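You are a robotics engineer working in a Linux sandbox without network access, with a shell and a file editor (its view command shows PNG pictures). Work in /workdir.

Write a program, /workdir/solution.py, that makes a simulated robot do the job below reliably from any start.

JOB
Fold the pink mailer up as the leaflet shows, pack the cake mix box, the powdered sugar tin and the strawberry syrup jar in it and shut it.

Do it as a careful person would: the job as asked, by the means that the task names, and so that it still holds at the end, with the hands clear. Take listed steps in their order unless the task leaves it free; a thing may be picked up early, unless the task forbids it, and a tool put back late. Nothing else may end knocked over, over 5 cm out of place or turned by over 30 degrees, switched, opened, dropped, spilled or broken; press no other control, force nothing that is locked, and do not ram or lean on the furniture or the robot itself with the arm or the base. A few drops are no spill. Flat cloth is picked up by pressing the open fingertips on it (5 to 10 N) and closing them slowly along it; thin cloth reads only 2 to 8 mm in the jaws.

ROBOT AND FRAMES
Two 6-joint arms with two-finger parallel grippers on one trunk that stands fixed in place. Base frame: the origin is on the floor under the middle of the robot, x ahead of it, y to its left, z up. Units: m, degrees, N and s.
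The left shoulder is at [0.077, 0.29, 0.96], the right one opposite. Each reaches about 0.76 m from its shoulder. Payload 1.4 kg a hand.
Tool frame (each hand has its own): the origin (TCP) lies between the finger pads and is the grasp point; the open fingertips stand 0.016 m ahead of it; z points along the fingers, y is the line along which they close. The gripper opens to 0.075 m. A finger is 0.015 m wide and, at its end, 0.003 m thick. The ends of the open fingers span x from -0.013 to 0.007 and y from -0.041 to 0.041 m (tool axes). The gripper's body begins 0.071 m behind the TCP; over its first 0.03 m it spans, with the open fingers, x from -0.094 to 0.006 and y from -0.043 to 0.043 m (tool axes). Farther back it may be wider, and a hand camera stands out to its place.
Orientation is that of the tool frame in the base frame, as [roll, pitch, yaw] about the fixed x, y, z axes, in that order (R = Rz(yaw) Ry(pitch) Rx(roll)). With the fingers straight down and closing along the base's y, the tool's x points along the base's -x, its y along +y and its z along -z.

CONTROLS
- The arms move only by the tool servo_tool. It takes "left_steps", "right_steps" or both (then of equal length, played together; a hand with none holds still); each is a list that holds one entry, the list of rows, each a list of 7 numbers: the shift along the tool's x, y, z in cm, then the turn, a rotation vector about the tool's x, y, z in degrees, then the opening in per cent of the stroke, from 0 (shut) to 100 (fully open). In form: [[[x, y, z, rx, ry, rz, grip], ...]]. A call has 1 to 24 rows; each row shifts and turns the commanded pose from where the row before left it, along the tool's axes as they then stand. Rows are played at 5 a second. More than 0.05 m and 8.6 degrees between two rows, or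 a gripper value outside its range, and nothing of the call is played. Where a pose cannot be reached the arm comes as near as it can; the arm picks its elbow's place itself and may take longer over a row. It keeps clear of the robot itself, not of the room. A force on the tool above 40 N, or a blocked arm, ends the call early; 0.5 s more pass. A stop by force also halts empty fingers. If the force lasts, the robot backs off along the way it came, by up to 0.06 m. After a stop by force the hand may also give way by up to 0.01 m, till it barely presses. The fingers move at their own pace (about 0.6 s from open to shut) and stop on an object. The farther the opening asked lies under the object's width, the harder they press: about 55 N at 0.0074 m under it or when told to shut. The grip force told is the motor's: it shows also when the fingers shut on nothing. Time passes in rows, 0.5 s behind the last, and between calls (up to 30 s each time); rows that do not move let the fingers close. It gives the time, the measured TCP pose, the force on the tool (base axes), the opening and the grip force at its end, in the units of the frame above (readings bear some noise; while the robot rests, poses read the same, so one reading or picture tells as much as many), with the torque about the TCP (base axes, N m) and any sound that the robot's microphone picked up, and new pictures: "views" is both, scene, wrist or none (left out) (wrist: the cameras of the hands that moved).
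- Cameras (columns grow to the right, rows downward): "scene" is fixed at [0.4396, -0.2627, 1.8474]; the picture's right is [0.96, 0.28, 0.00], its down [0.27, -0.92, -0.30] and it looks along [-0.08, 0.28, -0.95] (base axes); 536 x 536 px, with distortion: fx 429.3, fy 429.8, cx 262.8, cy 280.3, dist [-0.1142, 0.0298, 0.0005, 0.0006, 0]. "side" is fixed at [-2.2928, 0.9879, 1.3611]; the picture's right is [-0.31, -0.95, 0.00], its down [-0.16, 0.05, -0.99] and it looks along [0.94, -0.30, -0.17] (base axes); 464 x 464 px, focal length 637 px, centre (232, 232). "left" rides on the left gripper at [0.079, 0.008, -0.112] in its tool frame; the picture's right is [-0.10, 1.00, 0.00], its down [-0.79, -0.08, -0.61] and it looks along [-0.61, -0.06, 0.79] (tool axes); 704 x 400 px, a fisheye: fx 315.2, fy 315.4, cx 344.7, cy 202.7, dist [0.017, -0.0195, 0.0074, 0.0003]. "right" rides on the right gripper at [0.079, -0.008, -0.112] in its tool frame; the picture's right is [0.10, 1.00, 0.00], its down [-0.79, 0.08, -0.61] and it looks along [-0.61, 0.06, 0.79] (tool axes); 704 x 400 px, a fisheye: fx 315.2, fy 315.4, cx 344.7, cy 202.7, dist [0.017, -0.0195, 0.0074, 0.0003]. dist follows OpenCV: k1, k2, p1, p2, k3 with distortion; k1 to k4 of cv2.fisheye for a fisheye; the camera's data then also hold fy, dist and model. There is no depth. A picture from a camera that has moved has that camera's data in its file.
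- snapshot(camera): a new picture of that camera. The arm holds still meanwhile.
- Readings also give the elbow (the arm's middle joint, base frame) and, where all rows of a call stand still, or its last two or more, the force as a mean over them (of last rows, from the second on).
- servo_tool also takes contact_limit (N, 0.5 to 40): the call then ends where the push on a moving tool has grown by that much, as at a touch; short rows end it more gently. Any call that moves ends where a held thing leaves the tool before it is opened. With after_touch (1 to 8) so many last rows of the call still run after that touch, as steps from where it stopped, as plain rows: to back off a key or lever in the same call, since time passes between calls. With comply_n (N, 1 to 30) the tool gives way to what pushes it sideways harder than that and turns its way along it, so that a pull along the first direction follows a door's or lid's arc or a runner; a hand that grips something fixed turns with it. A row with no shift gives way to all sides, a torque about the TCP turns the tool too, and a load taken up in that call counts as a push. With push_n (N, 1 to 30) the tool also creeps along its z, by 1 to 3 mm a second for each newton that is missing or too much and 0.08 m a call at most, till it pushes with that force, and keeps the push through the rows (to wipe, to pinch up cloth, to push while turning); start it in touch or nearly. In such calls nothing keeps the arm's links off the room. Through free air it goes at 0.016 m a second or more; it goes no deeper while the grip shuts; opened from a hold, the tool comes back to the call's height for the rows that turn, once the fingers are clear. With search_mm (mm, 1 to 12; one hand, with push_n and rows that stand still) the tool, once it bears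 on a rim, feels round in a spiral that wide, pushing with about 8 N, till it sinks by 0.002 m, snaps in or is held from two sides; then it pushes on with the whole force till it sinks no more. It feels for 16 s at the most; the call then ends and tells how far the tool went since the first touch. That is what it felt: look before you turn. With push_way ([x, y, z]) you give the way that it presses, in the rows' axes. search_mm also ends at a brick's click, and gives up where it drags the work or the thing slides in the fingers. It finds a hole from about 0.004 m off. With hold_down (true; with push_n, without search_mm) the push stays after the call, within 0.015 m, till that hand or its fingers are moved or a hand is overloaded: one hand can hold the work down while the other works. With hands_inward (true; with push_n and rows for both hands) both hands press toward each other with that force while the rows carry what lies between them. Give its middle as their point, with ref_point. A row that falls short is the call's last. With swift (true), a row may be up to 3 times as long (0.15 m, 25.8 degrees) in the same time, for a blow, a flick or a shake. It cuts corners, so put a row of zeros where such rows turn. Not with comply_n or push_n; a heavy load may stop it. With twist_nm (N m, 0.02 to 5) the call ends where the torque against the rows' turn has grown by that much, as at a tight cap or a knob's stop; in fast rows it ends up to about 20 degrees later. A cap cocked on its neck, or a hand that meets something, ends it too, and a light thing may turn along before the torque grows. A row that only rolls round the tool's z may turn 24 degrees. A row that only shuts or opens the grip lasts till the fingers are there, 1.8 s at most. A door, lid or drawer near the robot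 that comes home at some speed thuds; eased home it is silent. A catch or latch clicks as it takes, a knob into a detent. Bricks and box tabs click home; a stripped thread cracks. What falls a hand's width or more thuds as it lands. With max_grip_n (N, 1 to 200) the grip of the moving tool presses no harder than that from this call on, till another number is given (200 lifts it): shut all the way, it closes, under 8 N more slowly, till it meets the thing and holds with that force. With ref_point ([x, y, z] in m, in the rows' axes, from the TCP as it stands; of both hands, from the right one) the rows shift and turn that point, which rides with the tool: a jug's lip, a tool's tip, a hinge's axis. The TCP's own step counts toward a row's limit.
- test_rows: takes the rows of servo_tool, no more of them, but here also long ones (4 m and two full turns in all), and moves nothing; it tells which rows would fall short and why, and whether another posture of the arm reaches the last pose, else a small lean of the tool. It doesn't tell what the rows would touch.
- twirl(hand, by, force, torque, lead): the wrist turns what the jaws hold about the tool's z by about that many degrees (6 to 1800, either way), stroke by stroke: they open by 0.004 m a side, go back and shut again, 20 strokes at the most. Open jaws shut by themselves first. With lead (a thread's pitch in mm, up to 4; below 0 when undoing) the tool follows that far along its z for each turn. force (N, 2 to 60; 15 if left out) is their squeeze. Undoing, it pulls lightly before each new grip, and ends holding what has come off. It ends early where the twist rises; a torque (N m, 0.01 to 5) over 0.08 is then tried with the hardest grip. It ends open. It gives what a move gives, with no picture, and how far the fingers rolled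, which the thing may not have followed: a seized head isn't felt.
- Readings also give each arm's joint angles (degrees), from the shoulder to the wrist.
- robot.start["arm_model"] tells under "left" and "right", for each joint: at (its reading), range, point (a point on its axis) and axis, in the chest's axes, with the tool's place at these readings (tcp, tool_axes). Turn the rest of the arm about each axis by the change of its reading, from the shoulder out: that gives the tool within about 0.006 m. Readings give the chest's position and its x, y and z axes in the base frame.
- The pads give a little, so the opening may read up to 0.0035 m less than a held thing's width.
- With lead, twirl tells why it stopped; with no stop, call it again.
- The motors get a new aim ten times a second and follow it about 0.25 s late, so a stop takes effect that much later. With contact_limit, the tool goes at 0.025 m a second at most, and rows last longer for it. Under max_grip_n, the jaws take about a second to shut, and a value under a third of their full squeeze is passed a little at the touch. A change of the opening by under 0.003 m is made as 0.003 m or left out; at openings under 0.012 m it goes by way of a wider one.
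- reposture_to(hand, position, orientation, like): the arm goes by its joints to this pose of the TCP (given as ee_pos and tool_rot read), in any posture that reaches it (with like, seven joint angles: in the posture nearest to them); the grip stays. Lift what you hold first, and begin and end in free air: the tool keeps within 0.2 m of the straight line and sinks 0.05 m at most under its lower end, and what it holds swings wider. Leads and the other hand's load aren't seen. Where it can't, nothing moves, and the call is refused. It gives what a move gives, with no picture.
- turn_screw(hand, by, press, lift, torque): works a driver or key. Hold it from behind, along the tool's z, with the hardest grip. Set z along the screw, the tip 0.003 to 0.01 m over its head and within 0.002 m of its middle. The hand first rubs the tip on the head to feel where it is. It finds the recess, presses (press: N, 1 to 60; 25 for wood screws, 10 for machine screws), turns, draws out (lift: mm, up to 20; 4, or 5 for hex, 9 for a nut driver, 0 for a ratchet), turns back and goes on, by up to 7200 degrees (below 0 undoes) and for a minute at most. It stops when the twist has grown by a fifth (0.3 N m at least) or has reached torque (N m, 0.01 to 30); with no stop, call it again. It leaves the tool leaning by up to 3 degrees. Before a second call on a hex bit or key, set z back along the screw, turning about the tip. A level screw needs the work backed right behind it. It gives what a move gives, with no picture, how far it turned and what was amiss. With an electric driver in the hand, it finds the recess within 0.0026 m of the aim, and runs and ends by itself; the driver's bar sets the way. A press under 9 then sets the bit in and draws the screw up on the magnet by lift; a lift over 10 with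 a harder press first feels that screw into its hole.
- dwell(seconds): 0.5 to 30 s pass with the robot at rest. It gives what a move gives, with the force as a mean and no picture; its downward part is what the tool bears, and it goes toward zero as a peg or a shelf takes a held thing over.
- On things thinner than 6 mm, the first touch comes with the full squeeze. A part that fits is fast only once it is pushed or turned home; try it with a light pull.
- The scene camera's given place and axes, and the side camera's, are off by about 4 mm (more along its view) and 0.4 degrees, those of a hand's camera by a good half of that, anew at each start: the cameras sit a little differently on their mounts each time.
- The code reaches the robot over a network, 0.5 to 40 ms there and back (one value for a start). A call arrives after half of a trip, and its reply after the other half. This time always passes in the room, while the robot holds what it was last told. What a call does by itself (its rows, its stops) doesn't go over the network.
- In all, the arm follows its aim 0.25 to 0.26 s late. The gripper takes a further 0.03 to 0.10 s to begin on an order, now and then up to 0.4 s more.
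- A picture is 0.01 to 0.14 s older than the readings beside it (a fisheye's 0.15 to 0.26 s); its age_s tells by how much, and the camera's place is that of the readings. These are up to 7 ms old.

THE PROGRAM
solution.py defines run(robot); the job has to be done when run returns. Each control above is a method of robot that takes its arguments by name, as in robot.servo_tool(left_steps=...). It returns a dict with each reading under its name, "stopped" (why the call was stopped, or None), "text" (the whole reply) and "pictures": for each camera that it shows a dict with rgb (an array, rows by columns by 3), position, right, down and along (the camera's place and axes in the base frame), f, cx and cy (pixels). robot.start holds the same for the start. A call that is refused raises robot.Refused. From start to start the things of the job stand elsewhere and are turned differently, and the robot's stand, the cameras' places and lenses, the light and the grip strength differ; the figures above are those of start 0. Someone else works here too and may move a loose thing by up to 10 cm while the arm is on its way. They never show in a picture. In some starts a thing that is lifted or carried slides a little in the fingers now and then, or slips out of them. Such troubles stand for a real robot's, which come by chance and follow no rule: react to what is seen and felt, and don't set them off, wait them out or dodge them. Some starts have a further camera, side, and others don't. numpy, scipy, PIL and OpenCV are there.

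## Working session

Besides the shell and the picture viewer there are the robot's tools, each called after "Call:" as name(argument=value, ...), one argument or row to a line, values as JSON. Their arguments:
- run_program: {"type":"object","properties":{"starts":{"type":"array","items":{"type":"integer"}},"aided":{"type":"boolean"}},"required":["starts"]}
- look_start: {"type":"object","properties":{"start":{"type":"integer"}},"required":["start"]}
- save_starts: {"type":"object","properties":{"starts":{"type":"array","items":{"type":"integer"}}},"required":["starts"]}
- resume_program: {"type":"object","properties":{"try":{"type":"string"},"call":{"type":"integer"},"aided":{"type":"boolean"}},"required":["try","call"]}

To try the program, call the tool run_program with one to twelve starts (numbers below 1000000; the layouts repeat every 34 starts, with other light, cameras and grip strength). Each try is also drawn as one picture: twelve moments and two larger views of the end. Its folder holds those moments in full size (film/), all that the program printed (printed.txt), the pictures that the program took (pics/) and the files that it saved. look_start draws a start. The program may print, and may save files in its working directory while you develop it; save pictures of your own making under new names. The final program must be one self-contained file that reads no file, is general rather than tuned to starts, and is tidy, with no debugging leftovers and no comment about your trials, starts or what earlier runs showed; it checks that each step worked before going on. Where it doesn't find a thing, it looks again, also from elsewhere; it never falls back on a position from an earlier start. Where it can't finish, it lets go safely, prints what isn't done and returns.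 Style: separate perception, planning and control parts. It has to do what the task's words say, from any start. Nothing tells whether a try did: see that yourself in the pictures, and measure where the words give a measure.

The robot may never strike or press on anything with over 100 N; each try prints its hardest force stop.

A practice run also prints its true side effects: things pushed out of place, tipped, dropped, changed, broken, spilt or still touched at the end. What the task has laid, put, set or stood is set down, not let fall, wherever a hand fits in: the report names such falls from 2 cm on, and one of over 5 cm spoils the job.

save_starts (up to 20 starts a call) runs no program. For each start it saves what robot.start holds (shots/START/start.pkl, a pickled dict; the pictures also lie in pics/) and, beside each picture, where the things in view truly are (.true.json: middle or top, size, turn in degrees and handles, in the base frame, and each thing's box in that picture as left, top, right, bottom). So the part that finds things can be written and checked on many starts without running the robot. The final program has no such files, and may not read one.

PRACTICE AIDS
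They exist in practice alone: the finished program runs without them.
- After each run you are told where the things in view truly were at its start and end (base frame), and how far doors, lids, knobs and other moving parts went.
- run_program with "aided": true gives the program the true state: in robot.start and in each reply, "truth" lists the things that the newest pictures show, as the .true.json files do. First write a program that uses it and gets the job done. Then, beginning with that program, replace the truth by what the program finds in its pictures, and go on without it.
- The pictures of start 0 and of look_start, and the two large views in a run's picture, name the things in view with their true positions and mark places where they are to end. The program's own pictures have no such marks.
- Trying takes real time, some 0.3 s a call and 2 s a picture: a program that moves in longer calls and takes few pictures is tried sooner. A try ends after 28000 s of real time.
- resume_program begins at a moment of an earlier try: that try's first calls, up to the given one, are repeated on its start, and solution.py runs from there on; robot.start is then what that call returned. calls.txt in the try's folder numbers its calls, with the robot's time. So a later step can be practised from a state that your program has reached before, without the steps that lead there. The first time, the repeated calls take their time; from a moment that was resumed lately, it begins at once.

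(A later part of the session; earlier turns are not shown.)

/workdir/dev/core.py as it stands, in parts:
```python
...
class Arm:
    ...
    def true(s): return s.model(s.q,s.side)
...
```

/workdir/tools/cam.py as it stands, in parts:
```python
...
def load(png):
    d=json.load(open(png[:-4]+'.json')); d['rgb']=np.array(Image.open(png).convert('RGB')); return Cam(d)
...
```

```bash
cd /workdir; cat src/h_job.py; cat dev/lab.py
```

```text
# ---------------------------------------------------------------------------------------------
# The steps of the job
# ---------------------------------------------------------------------------------------------

class Job:
    def __init__(self, rig):
        self.rig, self.arms, self.move = rig, rig.arms, rig.move
        self.planner = Planner(rig.arms)

    @property
    def mailer(self):
        return self.planner.mailer

    def note(self, *_):
        pass

    def go(self, goals, **options):
        self.move(self.planner.route(goals), step=40, **options)

    def alone(self, hand, ways):
        """Goes to the first of the waypoints, with the other hand out of the way of them all."""
        other = self.arms[OTHER[hand]]
        stances = self.planner.rate(hand, ways)[1]
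        goals = {hand: ways[0]}
        if arms_gap(stances, [Stance(other, other.goal)]) < 3:
            goals[other.hand] = PARKED[other.hand]
        self.go(goals)

    def pinch_lift(self, name, places, tops=(50, 40, 32), press=18, squeeze=12):
        """Takes a flat panel from crease to edge and tips it up, so that its edge stays off the table."""
        option, value = self.planner.best(pinch_lift_options(self.mailer, name, places, tops))
        if not option:
            raise Trouble(f'no hand reaches the {name}')
        _, hand, ways, top = option
        arm, down, E = self.arms[hand], ways[1], self.mailer.crease(name)
        self.note('pinch %s %.2f top %d' % (name, value, top), down)
        self.alone(hand, ways)
        self.move({hand: [down.moved(E, z=9)]})
        self.rig.settle([hand])
        self.note('above', E, hand)
        inner = np.sign(down.at[1])
        self.move({hand: [down, down.pressing(E, (0, 0, -0.6 * press), tip(8 * inner)),
                          down.pressing(E, (0, 0, -press), tip(inner * down.width / 3))]}, step=6)
        self.note('down', E, hand)
        held = self.rig.grip(hand, 0, squeeze)
        at = tip(inner * held / 2)
        place = apply(inverse(E) @ arm.pose(), at)
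        self.note('shut %s' % place, E, hand)
        pivot = E @ shift(place[0], place[1], CARD)

        def rolled(angle, force):
            pose = pivot @ frame(rx(-angle)) @ inverse(pivot) @ down.pose
            return Way(pose).pressing(E, (0, 0, -force), tip(inner * (held / 2 + 8)))

        self.move({hand: [rolled(a, np.interp(a, [20, 60], [press, 0.6 * press])) for a in np.linspace(5, top, 4)]}, step=14, hold=2)
        self.note('top', E, hand)
        kept = arm.width > PANELS[name].length - 14
        self.move({hand: [rolled(0.45 * top, 0.5 * press), rolled(0.4 * top, 0)]}, step=20)
        self.rig.grip(hand, min(OPEN, held + 8), hold=0)
        self.move({hand: [replace(rolled(0.3 * top, 0), width=min(OPEN, held + 8)).moved(E, z=60)]}, step=20)
        self.mailer.angles[name] = 0.57 * (top - 12) * kept
        return kept

    def scoop(self, name, places, last, holds, press):
        """Folds a lifted panel well past upright while the other hand holds the blank down."""
        options, value = scoop_plan(self.planner, name, places, last, holds, press)
        if not options:
            raise Trouble(f'the hands do not reach the {name}')
        (_, hand, ways, _), (_, other, holding) = options
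        E = self.mailer.crease(name)
        self.note('scoop %s %.2f' % (name, value), ways[2], holding[1])
        self.go({hand: ways[0], other: holding[0]})
        hold = holding[2]
        self.move({hand: [ways[1].moved(E, z=8)], other: [hold.moved(E, z=9)]})
        self.rig.settle([hand], 2)
        self.note('above', E, hand, other)
        self.move({hand: [ways[1]], other: [hold, hold.pressing(E, (0, 0, -press))]}, step=8)
        self.move({hand: [ways[1].moved(E, y=7), ways[2]]}, step=8)
        self.note('touch', E, hand, other)

        def against(w):
            return replace(hold, force=np.r_[-0.6 * w.force[:2], -press])

        for part in (ways[3:6], ways[6:]):
            self.move({hand: part, other: [against(w) for w in part]}, step=12, hold=4 * (part[-1] is ways[-1]), views='scene')
            self.note('fold', E, hand, other)
        back = [w.moved(E) for w in ways[:1:-1] if w.angles[name] > 0.42 * last]
        self.move({hand: back + [back[-1].moved(E, y=-8, z=50)], other: [hold.pressing(E, (0, 0, -8))]}, step=25)
        self.move({other: [hold, holding[0]]}, step=20)
        self.mailer.angles[name] = 0.59 * (last - 12)

    def front_ear(self, side, wall=86, last=160):
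        options, value = front_ear_plan(self.planner, side, wall, last)
        if not options:
            raise Trouble('the hands do not reach a front ear')
        (_, hand, ways), (_, other, holding) = options
        M = self.mailer.pose
        self.note('front ear %d %.2f' % (side, value), ways[2], ways[-2], holding[1])
        self.go({hand: ways[0], other: holding[0]})
        self.move({hand: [ways[1]], other: [holding[1]]})
        self.rig.settle([other], 2)
        self.rig.grip(other, 0, 30)
        self.move({other: [replace(holding[1], width=0).pressing(M, (0, 0, -6))]})
        self.note('clamped', M, hand, other)
        for part in (ways[2:7], ways[7:-1]):
            self.move({hand: part}, step=15, hold=4 * (part[-1] is ways[-2]), views='scene')
            self.note('sweep', M, hand, other)
        self.move({hand: [w.moved(M) for w in ways[-3:-7:-1]] + [ways[-6].moved(M, z=55)]}, step=25)
        self.move({other: [replace(holding[1], width=0)]})
        self.rig.grip(other, 50)
        self.move({other: [holding[0]]}, step=20)
        self.mailer.angles['front ear', side] = 0.59 * (last - 12)

    def crank(self, side, squeeze=9):
        hand = HANDS[side > 0]
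        option, value = self.planner.best(crank_options(self.mailer, hand, side), floor=-1)
        if not option:
            raise Trouble('the hand does not reach a back ear')
        _, _, ways, count = option
        M, arm = self.mailer.pose, self.arms[hand]
        self.note('crank %d %.2f' % (side, value), ways[2], ways[count - 1], ways[-1])
        self.alone(hand, ways)
        self.move({hand: [ways[1]]})
        self.rig.settle([hand], 2)
        self.rig.grip(hand, 0, hold=1)
        self.note('gripped', M, hand)
        shut = [replace(w, width=0) for w in ways]
        self.move({hand: shut[2:count]}, step=14, views='scene')
        self.note('cranked', M, hand)
        drift = shift(*(apply(arm.pose(), tip()) - apply(arm.goal.pose, tip()))[:2])
        self.mailer.pose = M = drift @ M
        shut = [replace(w, pose=drift @ w.pose) for w in shut]
        self.move({hand: [shut[count].pressing(M, (0, -1, -6))]}, views='scene')
        self.note('pressed', M, hand)
        self.rig.grip(hand, 0, squeeze, hold=2)
        for w in shut[count + 1:]:
            self.move({hand: [w]}, step=5, hold=2, views='scene')
            self.note('pin', M, hand)
        self.move({hand: [shut[-1]]}, hold=3, views='scene')
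        self.note('stop', M, hand)
        self.rig.grip(hand, 0, hold=2)
        self.mailer.angles.update(ways[-1].angles)
        self.tilt_back(hand, 86)
        return hand

    def tilt_back(self, hand, angle):
        """Turns the hand that holds a back ear till the back wall stands at this angle."""
        arm, M = self.arms[hand], self.mailer.pose
        pose = M @ about(rx(angle - self.mailer.angle('back')), (0, 66.5, CARD / 2)) @ inverse(M) @ arm.pose()
        self.move({hand: [Way(pose).pressing(M, (0, 0, -8), apply(inverse(pose) @ M, (apply(inverse(M), pose[:3, 3])[0], 25, 0)))]}, step=6, views='scene')
        self.mailer.angles['back'] = angle
        self.note('tilted', M, hand)

    def back_ear(self, side, holder, last):
        """Bends a back ear that stands out too far inward again."""
        hand, keeper, name = OTHER[holder], self.arms[holder], ('back ear', side)
        option, value = self.planner.best(back_ear_options(self.mailer, side, hand, last), [Stance(keeper, keeper.goal)], floor=-0.3)
        if not option:
            raise Trouble('the hand does not reach a back ear')
        ways, M = option[2], self.mailer.pose
        self.note('back ear %.2f' % value, ways[2], ways[-1])
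        self.go({hand: ways[0]})
        self.move({hand: ways[1:]}, step=12, hold=2, views='scene')
        self.note('bent', M, hand)
        self.move({hand: [w.moved(M) for w in ways[:2:-1]] + [ways[3].moved(M, y=-30, z=50)]}, step=20)

    def roll(self, side, holder, press=14):
        """Rolls a side over its ears while the other hand holds the mailer down."""
        hand, keeper = OTHER[holder], self.arms[holder]
        option, value = self.planner.best(roll_options(self.mailer, side, hand), [Stance(keeper, keeper.goal)], floor=-0.5)
        if not option:
            raise Trouble('the hands do not reach a side')
        _, _, ways, count = option
        M = self.mailer.pose
        self.note('roll %d %.2f' % (side, value), ways[2], ways[-1])
        self.go({hand: ways[0]})
        self.move({hand: [ways[1]]})
        self.rig.settle([hand], 2)
        hold = replace(keeper.goal, at=apply(inverse(keeper.goal.pose) @ M, (-side * 85, 20, 0)))
        for part in (ways[2:7], ways[7:count], ways[count:count + 3], ways[count + 3:-2]):
            self.move({hand: part, holder: [replace(hold, force=np.r_[-0.5 * w.force[:2], -press]) for w in part]},
                      step=8, views='scene', max_grip_n=200)
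            self.note('roll', M, hand, holder)
        self.move({hand: [replace(ways[-3].moved(M, z=ways[-2].pose[2, 3] - ways[-3].pose[2, 3]), width=ways[-3].width), ways[-2]],
                   holder: [hold.pressing(M, (0, 0, -8))]}, step=4, hold=3, views='scene')
        self.note('closed', M, hand, holder)
        return self.seat(hand, side)

    def seat(self, hand, side):
        """Presses a rolled side down and squeezes it till both of its tabs click into their slots."""
        arm, clicks = self.arms[hand], self.rig.clicks
        off = apply(inverse(self.mailer.pose) @ arm.pose(), tip())[0] - side * 104.5
        self.mailer.pose = M = self.mailer.pose @ shift(off)
        for press in (19, 22, 25):
            self.move({hand: [astride(self.mailer, side, 15, 14, 3), astride(self.mailer, side, 13, 14, press)]}, step=4, hold=1)
            self.rig.grip(hand, 0, 6, hold=2)
            self.rig.grip(hand, 14, hold=2)
            self.look()
            self.note('pressed', M, hand)
            if self.rig.clicks - clicks >= 2:
                break
        else:
            return False
        self.move({hand: [astride(self.mailer, side, 20, 30), astride(self.mailer, side, 13, 30, 20)]}, step=5, hold=1)
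        self.move({hand: [astride(self.mailer, side, 25, 30)]})
        self.mailer.angles.update(arm.goal.angles)
        return True

    def pack(self, good):
        option, value = self.planner.best(pack_options(self.mailer, good), floor=0.3)
        if not option:
            option, value = fetch_plan(self.planner, good)
            if not option:
                raise Trouble(f'no hand reaches the {good.name}')
            good = self.transfer(good, option, value)
            option, value = self.planner.best(pack_options(self.mailer, good), floor=-0.3)
        return self.transfer(good, option, value)

    def transfer(self, good, option, value, squeeze=14):
        _, hand, (over, take, above, lower, put), source, target = option
        arm, M = self.arms[hand], self.mailer.pose
        self.note('pack %s %s %.2f' % (good.name, hand, value), take, put)
        self.alone(hand, option[2])
        self.move({hand: [take.moved(source, z=12)]}, hold=1)
        self.rig.settle([hand], 3)
        self.move({hand: [take]}, step=6, hold=1)
        self.rig.settle([hand], 2)
        held = self.rig.grip(hand, 0, squeeze)
        self.note('taken', source, hand)
        self.planner.blocks.remove(good)
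        slip = inverse(take.pose) @ arm.pose()
        above, lower, put = (replace(w, pose=w.pose @ slip, width=held) for w in (above, lower, put))
        arm.weight = WEIGHT[good.name]
        self.move({hand: [replace(take.moved(source, z=45), width=held)]}, carrying=True)
        arm.load = apply(inverse(take.pose), good.corners())
        self.go({hand: above}, carrying=True)
        self.move({hand: [lower]}, hold=1, carrying=True)
        self.rig.settle([hand], 2)
        self.move({hand: [put.moved(target, z=5)]}, step=8, hold=1, carrying=True)
        self.rig.settle([hand], 2)
        self.note('low', M, hand)
        self.move({hand: [put.moved(target, z=-1)]}, step=3, hold=1, carrying=True)
        self.note('put', M, hand)
        self.rig.grip(hand, option[2][-1].width)
        self.move({hand: [replace(w, width=arm.goal.width) for w in (lower, above)]})
        self.planner.blocks.append(good.at(target))
        return self.planner.blocks[-1]

    def let_go(self, hand, width=30, height=60):
        """Takes the force off, opens the jaws and draws them back along the fingers."""
        arm = self.arms[hand]
        self.move({hand: [Way(arm.pose(), arm.goal.width)]})
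        self.rig.grip(hand, width)
        self.move({hand: [arm.goal.moved(arm.goal.pose, z=-height)]})

    def carry(self, hand, target):
        """Slides the mailer, which the hand holds by a wall, to the target pose."""
        arm = self.arms[hand]
        grasp = inverse(self.mailer.pose) @ arm.pose()
        self.move({hand: [Way(blend(self.mailer.pose, target, t) @ shift(z=1) @ grasp) for t in np.linspace(0, 1, 5)] + [Way(target @ grasp)]}, step=12)
        self.mailer.pose = arm.pose() @ inverse(grasp)

    def wing(self, side):
        """Folds a wing flat onto the lid, so that it springs back no farther than upright."""
        options, value = wing_plan(self.planner, side)
        if not options:
            raise Trouble('the hands do not reach a wing')
        (_, hand, ways), (_, other, holding) = options
        M = self.mailer.pose
        self.note('wing %d %.2f' % (side, value), ways[2], holding[1])
        self.go({hand: ways[0], other: holding[0]})
        self.move({hand: [ways[1]], other: [holding[1]]}, hold=1)
        self.rig.settle([other], 2)
        self.rig.grip(other, 0, 30)
        hold = self.arms[other].goal
        for part in (ways[2:5], ways[5:7], ways[7:9], ways[9:11], ways[11:-1]):
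            self.move({hand: part, other: [replace(hold, force=np.r_[-0.5 * w.force[:2], -10]) for w in part]},
                      step=12, hold=3 * (part[-1] is ways[-2]), views='scene')
            self.note('sweep', M, hand, other)
        self.move({hand: [w.moved(M) for w in ways[-3:-6:-1]] + ways[-1:]}, step=20, views='scene')
        self.note('off', M, hand, other)
        self.move({other: [hold]})
        self.rig.grip(other, holding[0].width)
        self.move({other: [holding[0]]}, step=20)
        self.mailer.angles['wing', side] = 92

    def shut(self):
        value, twist, shut = lid_plan(self.planner)
        if not twist:
            raise Trouble('the hands do not reach the flap')
        (_, other, turning), (_, hand, ways), M = twist, shut, self.mailer.pose
        self.note('shut %.2f' % value, turning[1], ways[1], ways[11], ways[-2])
        self.alone(other, turning)
        self.move({other: [turning[1]]}, hold=1)
        self.rig.settle([other], 2)
        self.rig.grip(other, 0)
        self.move({other: turning[2:-2]}, step=15, hold=2, views='scene')
        self.note('twist', M, other)
        self.mailer.angles.update(turning[-3].angles)
        self.go({hand: ways[0]})
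        self.move({hand: [ways[1]]}, hold=1, max_grip_n=200)
        self.rig.settle([hand], 2)
        self.move({hand: [ways[2]], other: [turning[-3].moved(M)]}, step=6, hold=1, views='scene')
        self.note('over', M, hand, other)
        self.rig.grip(other, turning[-2].width)
        self.move({other: turning[-1:]}, step=20, views='scene')
        self.note('alone', M, hand, other)
        self.go({other: PARKED[other]})
        for part in [ways[3:5], ways[5:7], ways[7:9]] + [[w] for w in ways[9:-1] + [ways[-2].pressing(M, (0, 0, -15))]]:
            self.move({hand: part}, step=8, hold=1, views='scene')
            self.note('tuck', M, hand)
        self.move({hand: [ways[-2].moved(M), ways[-1]]}, views='scene')
        self.note('off', M, hand)

    def drag(self, target, press=9):
        options, value = drag_plan(self.planner, target, press)
        if not options:
            raise Trouble('the hands do not reach the base')
        paths, M = {hand: ways for _, hand, ways in options}, self.mailer.pose
        self.note('drag %.2f' % value, *[ways[1] for ways in paths.values()])
        self.go({hand: ways[0] for hand, ways in paths.items()})
        self.move({hand: [ways[1].moved(M, z=8), ways[1].moved(M), ways[1]] for hand, ways in paths.items()}, step=10)
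        for hand, ways in paths.items():
            along = ways[-2].pose[:3, 3] - ways[1].pose[:3, 3]
            pull = 0.3 * press * along / max(np.linalg.norm(along), 10)
            paths[hand] = [replace(w, force=w.force + pull) for w in ways[2:-1]] + [ways[-2], ways[-2].moved(M), ways[-1]]
        self.move(paths, step=10)
        self.mailer.pose = target
import sys,os,pickle,glob,time,copy,traceback
sys.path[:0]=['/workdir/dev','/workdir/tools']
for f in sorted(glob.glob('/workdir/src/*.py')): exec(compile(open(f).read(),f,'exec'))
from PIL import Image
np.set_printoptions(precision=1,suppress=True,linewidth=190)
TN={'front wall':'front','back wall':'back','lid':'lid','front flap':'flap','flap':'flap','lid flap':'flap','tuck flap':'flap'}
for s_,n_ in((1,'right'),(-1,'left')):
    for a_,b_ in(('front ear',)*2,('back ear',)*2,('outer wall','outer'),('wall top','rim'),('inner wall','inner'),('lid wing','wing'),('wing','wing')): TN[n_+' '+a_]=(b_,s_)
def vec(v): return '('+','.join('%.0f'%x for x in v).replace('-0','0')+')'
def short(n): return n[:2] if isinstance(n,str) else 'lr'[n[1]>0]+'.'+''.join(w[:2] for w in n[0].split())
def true_mailer(things,old=None):
    T={t['name'].replace('pink mailer ',''):t for t in things}; ang=dict(old.angles) if old else {}
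    for k,t in T.items():
        if 'now' in t: ang[TN[k]]=t['now']
    A=[];B=[]
    for k,v in{'front wall':(0,-66.5),'back wall':(0,66.5),'right outer wall':(108.2,0),'left outer wall':(-108.2,0),'pink mailer':(0,0)}.items():
        if k in T: A.append(v); B.append(np.array(T[k].get('pivot',T[k]['centre'])[:2])*1000)
    if len(A)<2: return Mailer(old.pose,ang) if old else None
    A=np.array(A);B=np.array(B);a=A-A.mean(0);b=B-B.mean(0)
    th=np.degrees(np.arctan2((a[:,0]*b[:,1]-a[:,1]*b[:,0]).sum(),(a*b).sum()))
    return Mailer(frame(rz(th),[*(B.mean(0)-rz(th)[:2,:2]@A.mean(0)),740]),ang)
def describe(m): return 'M(%.0f,%.0f,%.1f) '%(*m.pose[:2,3],heading(m.pose))+' '.join('%s=%.0f'%(short(k),v) for k,v in m.angles.items() if abs(v)>1.5)
class Tap:
    """wraps robot: keeps truth, numbers calls, saves pictures with state"""
    def __init__(s,robot): s.r=robot; s.start=robot.start; s.Refused=robot.Refused; s.m=None; s.n=0; s.things={}; s.rig=None; s.note(robot.start)
    def note(s,r):
        s.last=r
        if r.get('truth'):
            s.m=true_mailer(r['truth'],s.m); s.things.update({t['name']:t for t in r['truth']})
    def __getattr__(s,k):
        def f(**a):
            r=getattr(s.r,k)(**a); s.n+=k not in('snapshot','test_rows'); s.note(r) if k!='test_rows' else 0
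            if k!='test_rows':
                if r['stopped'] or 'short' in r['text']: print('!!',r['t'],r['stopped'],[l[-110:] for l in r['text'].split('\n') if 'short' in l])
                for l in r['text'].split('\n'):
                    if any(k in l.lower() for k in('sound','hear','click','thud','microph')): print('    %.1f'%r['t'],l)
            return r
        return f
class LabRig(Rig):
    def _take(s,reply,hands):
        if reply['stopped']: print('   forces at stop',*[vec(reply[h+'_force']) for h in HANDS])
        try: Rig._take(s,reply,hands)
        finally:
            pickle.dump((s.arms,s.robot.m,s.robot.n,getattr(s,'extra',None)),open('st_%.1f.pkl'%reply['t'],'wb'))
class Lab(Job):
    def __init__(s,robot,run=None):
        sys.stdout=sys.stdout if hasattr(type(robot),'mock') else open('log.txt','w',buffering=1); s.robot=Tap(robot); s.rig=LabRig(s.robot)
        if run:
            t=robot.start['t']; f=min(glob.glob('/workdir/runs/%s_*/st_*.pkl'%run),key=lambda f:abs(float(f.split('st_')[-1][:-4])-t))
            s.rig.arms,s.robot.m,s.robot.n,s.rig.extra=pickle.load(open(f,'rb')); print('resume',t,f[-13:])
            if hasattr(type(robot),'mock'): robot.set(s.rig.arms); s.rig.reply=robot.start
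            for a in s.rig.arms.values(): a.read(robot.start); a.goal=Way(**a.goal.__dict__); a.__dict__.setdefault('holding',False); a.__dict__.setdefault('weight',0.); a.__dict__.setdefault('load',np.zeros((0,3)))
        Job.__init__(s,s.rig); s.plan=s.planner; s.look()
    def look(s,names=None):
        if hasattr(type(s.robot.r),'mock') and s.plan.mailer: s.robot.m=s.plan.mailer
        s.robot.snapshot(camera='scene'); s.plan.mailer=s.robot.m.bent({}); d=describe(s.robot.m).split(); print('  look',*[w for w in d if w not in getattr(s,'seen',[])]); s.seen=d; return s.robot.m
    def goods(s):
        G={}
        for n,k,sz in(('cake mix box','cake',(54,105,28)),('powdered sugar tin','tin',(55,55,28)),('strawberry syrup jar','jar',(45,45,43))):
            t=s.robot.things.get(n) or dict(centre={'cake':[.554,-.152,.766],'tin':[.616,-.219,.766],'jar':[.7,-.246,.773]}[k],yaw=55)
            G[k]=Block(k,frame(rz(t['yaw']+90),np.array(t['centre'])*1000-(0,0,sz[2]/2)),sz,k!='cake')
        return G
    def goto(s,goals,**k): s.move(s.plan.route(goals),step=40,**k)
    def note(s,tag,*a):
        if a and isinstance(a[0],Way): print(tag,' || '.join(show(s.plan,w) for w in a))
        else: s.say(tag,*a)
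    def say(s,tag,F=None,*hands):
        if hasattr(type(s.robot.r),'mock'): return
        F=s.plan.mailer.pose if F is None else F; o=''
        for h in hands:
            a=s.arms[h]; o+=' %s%s e%s F%s w%.1f'%(h[0].upper(),vec(apply(inverse(F)@a.pose(),a.goal.at)),vec(-a.miss()@F[:3,:3]),vec(a.force@F[:3,:3]),a.width)
        d=describe(s.robot.m).split(); seen=getattr(s,'seen',[]); s.seen=d
        print('%.1f'%s.rig.reply['t'],tag,o,'|',' '.join(w for w in d if w not in seen))
    def shot(s,name,cams=HANDS):
        for h in cams*(not hasattr(type(s.robot.r),'mock')):
            r=s.robot.snapshot(camera=h); a=s.arms[h]
            pickle.dump((r['pictures'][h],a.pose(),forward(h,a.q),a.errors,a.width,s.robot.m,{k:(b.pose(),b.width,b.q+b.offsets) for k,b in s.arms.items()}),open('shot_%s_%s.pkl'%(name,h),'wb'))
            Image.fromarray(r['pictures'][h]['rgb']).save('%s_%s.png'%(name,h))
    def calibrate(s):
        import flat,cam
        M=s.robot.m.pose.copy(); Mm=M.copy(); Mm[:3,3]/=1000; views={h:[] for h in HANDS}
        for it,(x,y,z,yaw,pit,rol) in enumerate([(360,160,870,29,0,0),(450,130,830,6,-17,6),(420,200,800,63,-11,-11),(330,130,810,69,-6,17),(300,200,860,6,-29,0),(420,170,850,-17,6,17)]):
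            s.goto({h:Way(frame(rz(-k*yaw)@ry(pit)@rx(-k*rol)@DOWN,[x,M[1,3]*.5+k*y,z])) for h,k in zip(HANDS,SIDES)},hold=2,views='wrist')
            for h,a in s.arms.items():
                c=cam.Cam(s.rig.reply['pictures'][h]); X=inverse(read_pose(s.rig.reply,h))@frame(c.R,c.p*1000)
                mount=lambda e:X@frame(turn(e[12:]),e[9:12]); U=a.pose()@mount(a.errors); c.R,c.p=U[:3,:3],U[:3,3]/1000
                T,g,_,_=flat.fit_cam(c,Mm); T[:3,3]*=1000
                if g.sum()>80: views[h].append((a.q-a.slack,T))
                pr=np.r_[[.06]*6,[20]*3,[2]*3,[.25]*3]; k=np.array([0,0,150])
                def f(e):
                    D=[inverse(a.pose_at(q,e)@mount(e))@T for q,T in views[h]]
                    return np.r_[np.ravel([np.r_[apply(d,k)-k,turn_vector(d[:3,:3])/.17] for d in D]),e/pr]
                o=least_squares(f,a.errors,loss='soft_l1',x_scale=pr); qg=a.joints(a.goal.pose)[0]; a.errors=o.x; a.goal=replace(a.goal,pose=a.pose_at(qg))
                if it==5: print(h,len(views[h]),np.sqrt((o.fun[:-15].reshape(-1,6)**2).mean(0)),np.degrees(o.x[:6]),o.x[6:])
def guarded(f):
    def run(robot):
        try: f(robot)
        except Exception: print(traceback.format_exc()[-700:])
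    return run
def fake(x,y,yaw,angles={}):
    arms={}
    for h in HANDS:
        T=PARKED[h].pose; arms[h]=Arm(h,{h+'_tool_rot':Rotation.from_matrix(T[:3,:3]).as_euler('xyz',degrees=True),h+'_ee_pos':T[:3,3]/1000,h+'_force':[0,0,0],h+'_gripper_width':0})
    p=Planner(arms); p.mailer=Mailer(frame(rz(yaw),(x,y,740)),dict(angles)); return p
def show(p,w):
    T=inverse(p.mailer.pose)@w.pose; z=-T[:3,2]; t=np.degrees(np.arccos(z[2])); return '%s cam%.0f lean%s'%(np.round(apply(T,w.at)).astype(int),heading(T),np.round(z[:2]/max(np.hypot(*z[:2]),1e-9)*t).astype(int))
def why(p,hand,ways):
    """worst joint room, plate gap and nearest panel"""
    o=[]
    for i,w in enumerate(ways):
        st=Stance(p.arms[hand],w); q=np.degrees(p.arms[hand].joints(w.pose)[0]); m=p.mailer.bent(w.angles)
        c=st.clearance(m,p.blocks,w.touch,1); who=''
        if c<12:
            hp=hand_points(w.width); pts=np.vstack([apply(w.pose,hp),st.true[HAND_BALLS:]]); rad=np.r_[np.zeros(len(hp)),RADII[HAND_BALLS:]]; b=(1e9,'')
            for k,(n,F) in enumerate(m.frames().items()):
                l=apply(inverse(F),pts); g=np.hypot((l[:,:2]@EDGES[k][:,:2].T+EDGES[k][:,2]).max(1).clip(0),l[:,2]-1.5)-rad
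                if n in w.touch or (w.touch and F[2,2]>.99 and abs(F[2,3]-740)<10): g[:2*len(FINGER)]=1e9
                j=g.argmin(); b=min(b,(g[j],short(n)+':'+(str(hp[j].astype(int).tolist()).replace(' ','') if j<len(hp) else 'B%d'%(j-len(hp)+HAND_BALLS))))
            who='%.0f'%c+(b[1] if b[0]-3<c+.5 else 'table')
        j=np.minimum(q-np.degrees(LOW),np.degrees(HIGH)-q).argmin()
        e=('j%d=%.0f/r%.0f'%(j,q[j],st.room) if st.room<7 else 'plate%.1f'%st.ease() if st.ease()<1 else '')
        if e or who: o.append('%d[%s %s]'%(i,e,who))
    return ' '.join(o)
def why2(p,hand,ways,other):
    b=Stance(p.arms[OTHER[hand]],other); o=[]
    for i,w in enumerate(ways):
        a=Stance(p.arms[hand],w); g=np.minimum(cdist(a.read,b.read),cdist(a.true,b.true))-RADII[:,None]-RADII
        if g.min()<12: o.append('%d[%.0f %d-%d]'%(i,g.min(),*np.unravel_index(g.argmin(),g.shape)))
    return ' '.join(o)
```

```bash
cd /workdir; cat dev/flat.py dev/layouts.py tools/cam.py tools/dry.py tools/fmap.py tools/build.py tools/log; ls dev tools shots/0 shots/0/pics; ps aux | grep fmap | head
```

```text
import sys; sys.path[:0]=['/workdir/dev','/workdir/tools']
from kin import *
from cam import Cam,load,truth,mailer_pose
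import cv2
from scipy.optimize import least_squares
HALF=[(0,-128.5),(7,-131),(11,-139.2),(105,-139.2),(105,-137.5),(141,-135.5),(167,-121),(167,-74),(164,-70),(168,-66.8),(181,-66.8),(188,-63),(259,-60),(259,-46),(262,-44),(262,-24),(259,-22),(259,22),(262,24),(262,44),(259,46),(259,60),(188,63),(181,66.8),(168,66.8),(164,70),(167,74),(167,121),(141,135.5),(105,137.5),(100,141),(117,149),(133,159.5),(146,174),(161,197),(161,240),(98,262),(97,269.5),(92,270),(92,320),(88,330),(78,336),(0,336)]
OUT=np.array(HALF+[(-x,y) for x,y in HALF[::-1][1:-1]])/1000
def samples(step=.005):
    P=[];D=[]
    for a,b in zip(OUT,np.roll(OUT,-1,0)):
        L=np.linalg.norm(b-a)
        if L<.008: continue
        n=max(1,int(L/step))
        for t in (np.arange(n)+.5)/n: P.append(a+(b-a)*t); D.append((b-a)/L)
    return np.array(P),np.array(D)
SP,SD=samples()
def pinkness(rgb):
    f=cv2.GaussianBlur(rgb.astype(np.float32),(0,0),.7)+6
    return np.log(f[...,0]/f[...,1]),f.max(2)
def camT(c): return T_(c.R,c.p)
def setT(c,T): c.R=T[:3,:3]; c.p=T[:3,3]
def fit_cam(c,M,verbose=False):
    pk,val=pinkness(c.rgb); T0=camT(c)
    lo=np.median(pk[(val>90)&(pk<.1)]); hi=np.median(pk[(val>90)&(pk>lo+.14)&(pk<lo+.45)])
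    s=np.clip((pk-lo)/(hi-lo),0,1).astype(np.float32); ok=cv2.erode((val>62).astype(np.uint8),np.ones((5,5))).astype(np.float32)
    P=ap(M,np.c_[SP,np.full(len(SP),.0015)]); P2=ap(M,np.c_[SP+1e-3*SD[:,::-1]*[1,-1],np.full(len(SP),.0015)]); P3=ap(M,np.c_[SP+1e-3*SD,np.full(len(SP),.0015)])
    x=np.zeros(6)
    def at(x): setT(c,T0@T_(rv(x[3:]),x[:3])); return c.proj(P)
    for it,W in enumerate([45,45,35,25,18,12,8,5,4,4]):
        u=at(x); t=c.proj(P3)-u; n=t[:,::-1]*[1,-1]; n/=np.linalg.norm(n,axis=1,keepdims=True); n*=np.sign(((c.proj(P2)-u)*n).sum(1))[:,None]
        o=np.arange(-W-3,W+3.1,.5); G=(u[:,None]+n[:,None]*o[None,:,None]).astype(np.float32)
        S=cv2.remap(s,G[...,0],G[...,1],cv2.INTER_LINEAR); K=cv2.remap(ok,G[...,0],G[...,1],cv2.INTER_LINEAR)
        g=sum(S[:,6-k:S.shape[1]-6-k]-S[:,6+k:S.shape[1]-6+k] for k in (1,2,3,4,6))/5*(np.minimum(K[:,:-12],K[:,12:])>.9); oo=o[6:-6]
        b=(g*(1-.3*np.abs(oo)/W)).argmax(1); good=g[np.arange(len(g)),b]>.4
        tgt=u+n*oo[b][:,None]
        f=lambda x: np.r_[((at(x)-tgt)*n).sum(1)[good]/max(W/6,.7),x[:3]/.01,x[3:]/.06]
        x=least_squares(f,x,loss='cauchy',x_scale=[.001]*3+[.005]*3,max_nfev=8).x
    res=((at(x)-tgt)*n).sum(1)
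    return camT(c),good&(np.abs(res)<2.5),res,tgt
def draw(c,M,im=None):
    im=c.rgb.copy() if im is None else im
    for p in c.proj(ap(M,np.c_[SP,np.full(len(SP),.0015)])): cv2.circle(im,(int(p[0]*8),int(p[1]*8)),6,(0,255,0),-1,cv2.LINE_AA,3)
    return im
from lab import *
import json
BOX={'front':89,'back':89,**{(n,s):90 for n in('front ear','back ear','outer','rim','inner') for s in SIDES}}
def layout(s):
    T={}
    for f in glob.glob(f'/workdir/shots/{s}/pics/*.true.json'):
        J=json.load(open(f)); T.update({t['name']:t for t in (J if isinstance(J,list) else J['things'])})
    G={k:Block(k,frame(rz(T[n]['yaw']+90),np.array(T[n]['centre'])*1000-(0,0,sz[2]/2)),sz,k!='cake') for n,k,sz in(('cake mix box','cake',(54,105,28)),('powdered sugar tin','tin',(55,55,28)),('strawberry syrup jar','jar',(45,45,43)))}
    a,b=G['cake'].pose[:3,3],G['jar'].pose[:3,3]
    return true_mailer(list(T.values())),G
def blank_points(m): return np.vstack([apply(m.pose,np.c_[p.outline,np.zeros(len(p.outline))]) for p in PANELS.values()])
def board(G): return Block('board',frame(G['cake'].pose[:3,:3],G['tin'].pose[:3,3])@frame(rz(-3),(0,-15,-12)),(260,160,12))
def table(m,G): return ConvexHull(np.vstack([blank_points(m),board(G).corners()])[:,:2]).equations
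import numpy as np, json, cv2, pickle, glob
from PIL import Image
class Cam:
    def __init__(s,d):
        s.p=np.array(d['position'],float); R=np.array([d['right'],d['down'],d['along']],float).T
        u,_,vt=np.linalg.svd(R); s.R=u@vt
        s.fx=d['f']; s.fy=d.get('fy',d['f']); s.cx=d['cx']; s.cy=d['cy']; s.dist=np.array(d.get('dist',[0]*5),float); s.fish=d.get('model')=='fisheye'
        s.rgb=d.get('rgb')
    def proj(s,P):
        Q=(np.asarray(P,float)-s.p)@s.R
        if s.fish:
            r=np.hypot(Q[...,0],Q[...,1])+1e-12; t=np.arctan2(r,Q[...,2]); k=s.dist; t2=t*t
            d=t*(1+t2*(k[0]+t2*(k[1]+t2*(k[2]+t2*k[3]))))/r
            x=Q[...,0]*d; y=Q[...,1]*d
        else:
            z=np.maximum(Q[...,2],1e-3);a=Q[...,0]/z; b=Q[...,1]/z; r2=a*a+b*b; k=s.dist
            d=1+r2*(k[0]+r2*(k[1]+r2*k[4]))
            x=a*d+2*k[2]*a*b+k[3]*(r2+2*a*a); y=b*d+k[2]*(r2+2*b*b)+2*k[3]*a*b
        return np.stack([s.fx*x+s.cx,s.fy*y+s.cy],-1)
def load(png):
    d=json.load(open(png[:-4]+'.json')); d['rgb']=np.array(Image.open(png).convert('RGB')); return Cam(d)
def truth(s):
    T={}
    for f in glob.glob(f'/workdir/shots/{s}/pics/*.true.json'):
        for t in json.load(open(f))['things']: T[t['name']]=t
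    return T
def mailer_pose(T):
    L={'front wall':(0,-66.5),'back wall':(0,66.5),'right outer wall':(108.2,0),'left outer wall':(-108.2,0),'right inner wall':(188,0),'left inner wall':(-188,0),'right wall top':(181.3,0),'left wall top':(-181.3,0),'lid':(0,139.4),'right front ear':(105,-103.8),'left front ear':(-105,-103.8),'right back ear':(105,103.7),'left back ear':(-105,103.7)}
    A=[];B=[]
    for n,v in L.items():
        if 'pink mailer '+n in T: A.append(np.array(v)/1000);B.append(T['pink mailer '+n]['pivot'][:2])
    A=np.array(A);B=np.array(B);a=A-A.mean(0);b=B-B.mean(0)
    th=np.arctan2((a[:,0]*b[:,1]-a[:,1]*b[:,0]).sum(),(a*b).sum()); R=np.array([[np.cos(th),-np.sin(th)],[np.sin(th),np.cos(th)]])
    return B.mean(0)-R@A.mean(0),th
"""dry run of solution.py on an ideal robot: dry.py TIME_OF_RESUME"""
import sys,os; sys.path[:0]=['/workdir/dev','/workdir']; os.makedirs('/tmp/dry',exist_ok=True); os.chdir('/tmp/dry')
from lab import *
class Mock:
    mock=1
    class Refused(Exception): pass
    def __init__(s): s.T={h:PARKED[h].pose for h in HANDS}; s.w={h:0 for h in HANDS}; s.t=float(sys.argv[1]); s.start=s.r()
    def set(s,arms): s.T={h:a.command for h,a in arms.items()}; s.start=s.r()
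    def r(s):
        r={'t':s.t,'stopped':None,'text':'','pictures':{}}
        for h,T in s.T.items(): r.update({h+'_tool_rot':Rotation.from_matrix(T[:3,:3]).as_euler('xyz',degrees=True),h+'_ee_pos':T[:3,3]/1000,h+'_force':[0,0,0],h+'_grip_force':50,h+'_gripper_width':s.w[h]})
        return r
    def snapshot(s,**k): return s.r()
    def servo_tool(s,**k):
        for h in HANDS:
            for row in k.get(h+'_steps',[[]])[0]:
                s.T[h]=s.T[h]@frame(turn(row[3:6]),np.array(row[:3])*10); s.w[h]=row[6]*.00075 if row[6] or k.get('max_grip_n',200)>13 else .064
                n=len(k[h+'_steps'][0])
        s.t+=.5+.2*n; return s.r()
Rig.settle=lambda *a,**k:None
import solution; m=Mock(); solution.run(m); print('t',m.t)
"""feasibility of each step over mailer poses: fmap.py PART -> /tmp/fmap_PART.pkl"""
import sys; sys.path.insert(0,'/workdir/dev')
from layouts import *
def val(r): return max(r[1],0) if r[0] else 0
def phase1(x,y,yaw):
    o={}; p=fake(x,y,yaw); A=p.mailer.angles
    def pinch(n,places): return val(p.best([q for q in pinch_lift_options(p.mailer,n,places,(50,40,32)) if abs(inverse(p.mailer.crease(n))[0,:3]@q[2][1].pose[:3,2])<.3]))
    for s in SIDES: o['in%d'%s]=pinch(('inner',s),(0,20,-20))
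    A.update({('inner',s):20 for s in SIDES})
    o['fr']=pinch('front',(30,-30,60,-60)); A['front']=18
    r=scoop_plan(p,'front',(55,-55,30,-30),142,[(0,22),(35,22),(-35,22),(65,22),(-65,22)],22); o['sc']=val(r)
    if r[0]:
        w=r[0][0]; side=-np.sign(w[3][0]); st=[Stance(p.arms[w[1]],w[2][-1].pressing(p.mailer.pose,(0,0,-25)))]
        o['cr']=val(p.best(overfold_options(p.mailer,OTHER[w[1]],side),st))
    A.update({'front':87,('front ear',1):-20,('front ear',-1):-20})
    for s in SIDES:
        o['pb%d'%s]=pinch(('back ear',s),(0,)); A['back ear',s]=15
        o['sb%d'%s]=val(scoop_plan(p,('back ear',s),(0,),162,[(-30*s,80),(0,40),(-60*s,40),(60*s,0),(0,0)],12)); A['back ear',s]=88
    for s in SIDES: o['fe%d'%s]=val(front_ear_plan(p,s,86,160)); A['front ear',s]=88
    base=dict(A)
    for s in SIDES:
        A.clear(); A.update(base); h=HANDS[s<0]
        c,v=p.best(crank_options(p.mailer,h,-s),floor=-1); o['ck%d'%-s]=v
        if not c: continue
        A.update(c[2][-1].angles); A['back']=86
        M=p.mailer.pose; hold=replace(c[2][-1],pose=M@about(rx(-6),(0,66.5,1.5))@inverse(M)@c[2][-1].pose)
        o['ro%d'%s]=p.best(roll_options(p.mailer,s,OTHER[h]),[Stance(p.arms[h],hold)],floor=-1)[1]
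    return o
def phase2(x,y,yaw):
    o={}
    for s in SIDES:
        p=fake(x,y,yaw,{**BOX,('outer',s):0,('rim',s):0,('inner',s):20}); h=HANDS[s>0]
        k=astride(p.mailer,-s,25,8,0); st=[Stance(p.arms[OTHER[h]],k.pressing(p.mailer.pose,(0,0,-14)))]
        o['k%d'%-s]=p.rate(OTHER[h],[k])[0]
        o['be%d'%s]=p.best(back_ear_options(p.mailer,s,h,105),st,floor=-1)[1]
        o['r%d'%s]=p.best(roll_options(p.mailer,s,h),st,floor=-1)[1]
    p=fake(x,y,yaw,BOX)
    for s in SIDES: o['w%d'%s]=val(wing_plan(p,s)); p.mailer.angles['wing',s]=90
    o['lid']=lid_plan(p)[0]
    return o
if __name__=='__main__':
    k=int(sys.argv[1]); R={}
    G=[(1,g) for g in product((340,370,400,430),(0,50,100,150,200),(-100,-90,-80,-70,-60,-50))]+[(2,g) for g in product((370,400,430),(-50,0,50,100,150),(-100,-90,-80,-70))]
    for ph,g in G[k::2]:
        try: R[ph,g]=(phase1,phase2)[ph-1](*g)
        except Exception as e: R[ph,g]={'err':-1}; print(g,repr(e))
        pickle.dump(R,open('/tmp/fmap_%d.pkl'%k,'wb'))
import glob,sys
src='\n\n'.join(open(f).read() for f in sorted(glob.glob('/workdir/src/*.py')))
open('/workdir/dev/sol.py','w').write(src)
if len(sys.argv)>1: open('/workdir/solution.py','w').write(src)
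#!/bin/bash
cat $(ls -d /workdir/runs/* | tail -1)/log.txt
dev:
__pycache__
body.py
core.py
flat.py
kin.py
lab.py
layouts.py
s29a.pkl
sk.py

shots/0:
pics
start.pkl

shots/0/pics:
000_left.json
000_left.png
000_left.true.json
000_right.json
000_right.png
000_right.true.json
000_scene.json
000_scene.png
000_scene.true.json
000_side.json
000_side.png
000_side.true.json

tools:
__pycache__
build.py
cam.py
crop.py
dry.py
fitcol.py
fmap.py
fric.py
log
mont.py
packs.py
topall.py
wrench.py
agent     9971  0.0  0.0   4320  2656 ?        S    14:43   0:00 grep fmap
```

View /workdir/start0/pics/000_scene.png

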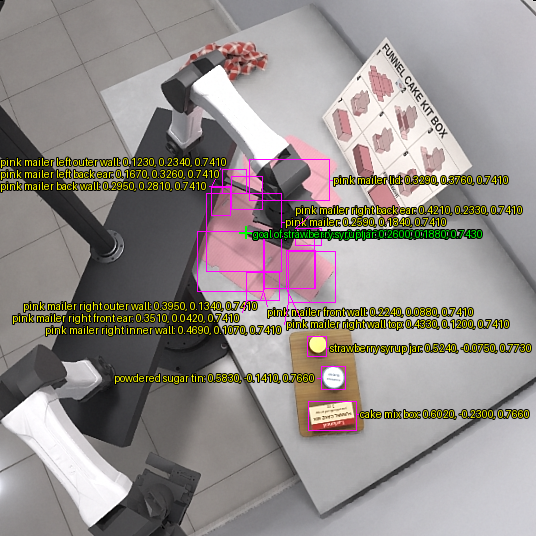

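```bash
cd /workdir; ls runs/*/shot_*.pkl | awk -F/ '{print $2}' | uniq -c; ls runs/*/shot_*.pkl | tail -30; du -sh runs; df -h . | tail -1; python3 - <<'E'
import json,glob,pickle
zs=set()
for s in range(34):
    for f in glob.glob(f'shots/{s}/pics/*.true.json'):
        for t in json.load(open(f))['things']:
            if t['name']=='pink mailer': zs.add(t['centre'][2])
print(zs)
r=pickle.load(open('shots/3/start.pkl','rb')); print(r.keys()); print({k:(v if k!='rgb' else v.shape) for k,v in r['pictures']['left'].items()}); print(r['chest position'] if 'chest position' in r else None)
E
```

```text
      4 028_start16
      2 031_start16
      2 033_start16
      2 037_start16
      2 038_start16
      2 039_start16
      2 040_start16
      5 041_start16
      1 042_start16
      3 043_start16
      1 044_start16
      1 045_start16
      2 046_start16
      6 047_start16
      2 048_start16
      3 050_start16
      2 052_start16
      1 053_start16
      1 054_start16
      2 066_start16
runs/041_start16/shot_a_right.pkl
runs/041_start16/shot_b_left.pkl
runs/041_start16/shot_b_right.pkl
runs/041_start16/shot_c_left.pkl
runs/041_start16/shot_c_right.pkl
runs/042_start16/shot_c_right.pkl
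runs/043_start16/shot_c_right.pkl
runs/043_start16/shot_d_left.pkl
runs/043_start16/shot_d_right.pkl
runs/044_start16/shot_d_right.pkl
runs/045_start16/shot_d_right.pkl
runs/046_start16/shot_a_left.pkl
runs/046_start16/shot_a_right.pkl
runs/047_start16/shot_a_left.pkl
runs/047_start16/shot_b0_left.pkl
runs/047_start16/shot_b1_left.pkl
runs/047_start16/shot_b2_left.pkl
runs/047_start16/shot_b3_left.pkl
runs/047_start16/shot_b4_left.pkl
runs/048_start16/shot_a_left.pkl
runs/048_start16/shot_a_right.pkl
runs/050_start16/shot_a_left.pkl
runs/050_start16/shot_b_left.pkl
runs/050_start16/shot_b_right.pkl
runs/052_start16/shot_a_left.pkl
runs/052_start16/shot_a_right.pkl
runs/053_start16/shot_a_right.pkl
runs/054_start16/shot_a_right.pkl
runs/066_start16/shot_a_left.pkl
runs/066_start16/shot_a_right.pkl
646M	runs
/dev/vda        252G  2.2G   79G   3% /
{0.741}
dict_keys(['stopped', 'text', 't', 'left_ee_pos', 'left_tool_rot', 'left_force', 'left_ft_torque', 'left_gripper_width', 'left_grip_force', 'left_joint angles', 'left_elbow', 'right_ee_pos', 'right_tool_rot', 'right_force', 'right_ft_torque', 'right_gripper_width', 'right_grip_force', 'right_joint angles', 'right_elbow', 'chest position', 'chest axes', 'pictures', 'arm_model'])
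{'position': array([0.189 , 0.059 , 1.0616]), 'right': array([ 0.1057,  0.9944, -0.    ]), 'down': array([ 0.7841, -0.0834,  0.615 ]), 'along': array([ 0.6115, -0.065 , -0.7885]), 'f': 315.2, 'cx': 344.7, 'cy': 202.7, 'fy': 315.4, 'dist': array([ 0.017 , -0.0195,  0.0074,  0.0003]), 'model': 'fisheye', 'age_s': 0.233, 'rgb': (400, 704, 3)}
[0.0002, -0.0001, 0.9602]
```

```bash
cd /workdir; cat tools/mont.py | head -20; python3 tools/mont.py v/m.png 2 1 runs/028_start16/a_left.png runs/031_start16/a_left.png runs/048_start16/a_left.png runs/052_start16/a_left.png runs/054_start16/a_right.png runs/066_start16/a_left.png 2>&1 | tail -1; ls runs/028_start16/*.png runs/031_start16/*.png
```

```text
import sys
from PIL import Image, ImageDraw
def mont(files,out,cols,scale=1.0,labels=None):
    ims=[Image.open(f).convert('RGB') for f in files]
    w=int(max(i.width for i in ims)*scale);h=int(max(i.height for i in ims)*scale)
    rows=(len(ims)+cols-1)//cols
    M=Image.new('RGB',(w*cols,h*rows))
    for k,i in enumerate(ims):
        i=i.resize((int(i.width*scale),int(i.height*scale)),Image.LANCZOS)
        d=ImageDraw.Draw(i); d.text((3,3),labels[k] if labels else files[k][-28:],fill=(255,255,0))
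        M.paste(i,((k%cols)*w,(k//cols)*h))
    M.save(out)
if __name__=='__main__':
    mont(sys.argv[4:],sys.argv[1],int(sys.argv[2]),float(sys.argv[3]))
FileNotFoundError: [Errno 2] No such file or directory: 'runs/031_start16/a_left.png'
runs/028_start16/a_left.png
runs/028_start16/a_right.png
runs/028_start16/b_left.png
runs/028_start16/b_right.png
runs/028_start16/film.png
runs/031_start16/c_left.png
runs/031_start16/c_right.png
runs/031_start16/film.png
```

```bash
cd /workdir; python3 tools/mont.py v/m.png 2 1 runs/028_start16/a_left.png runs/031_start16/c_left.png runs/048_start16/a_left.png runs/052_start16/a_left.png runs/054_start16/a_right.png runs/066_start16/a_left.png 2>&1 | tail -1
```

```text
(no output)
```

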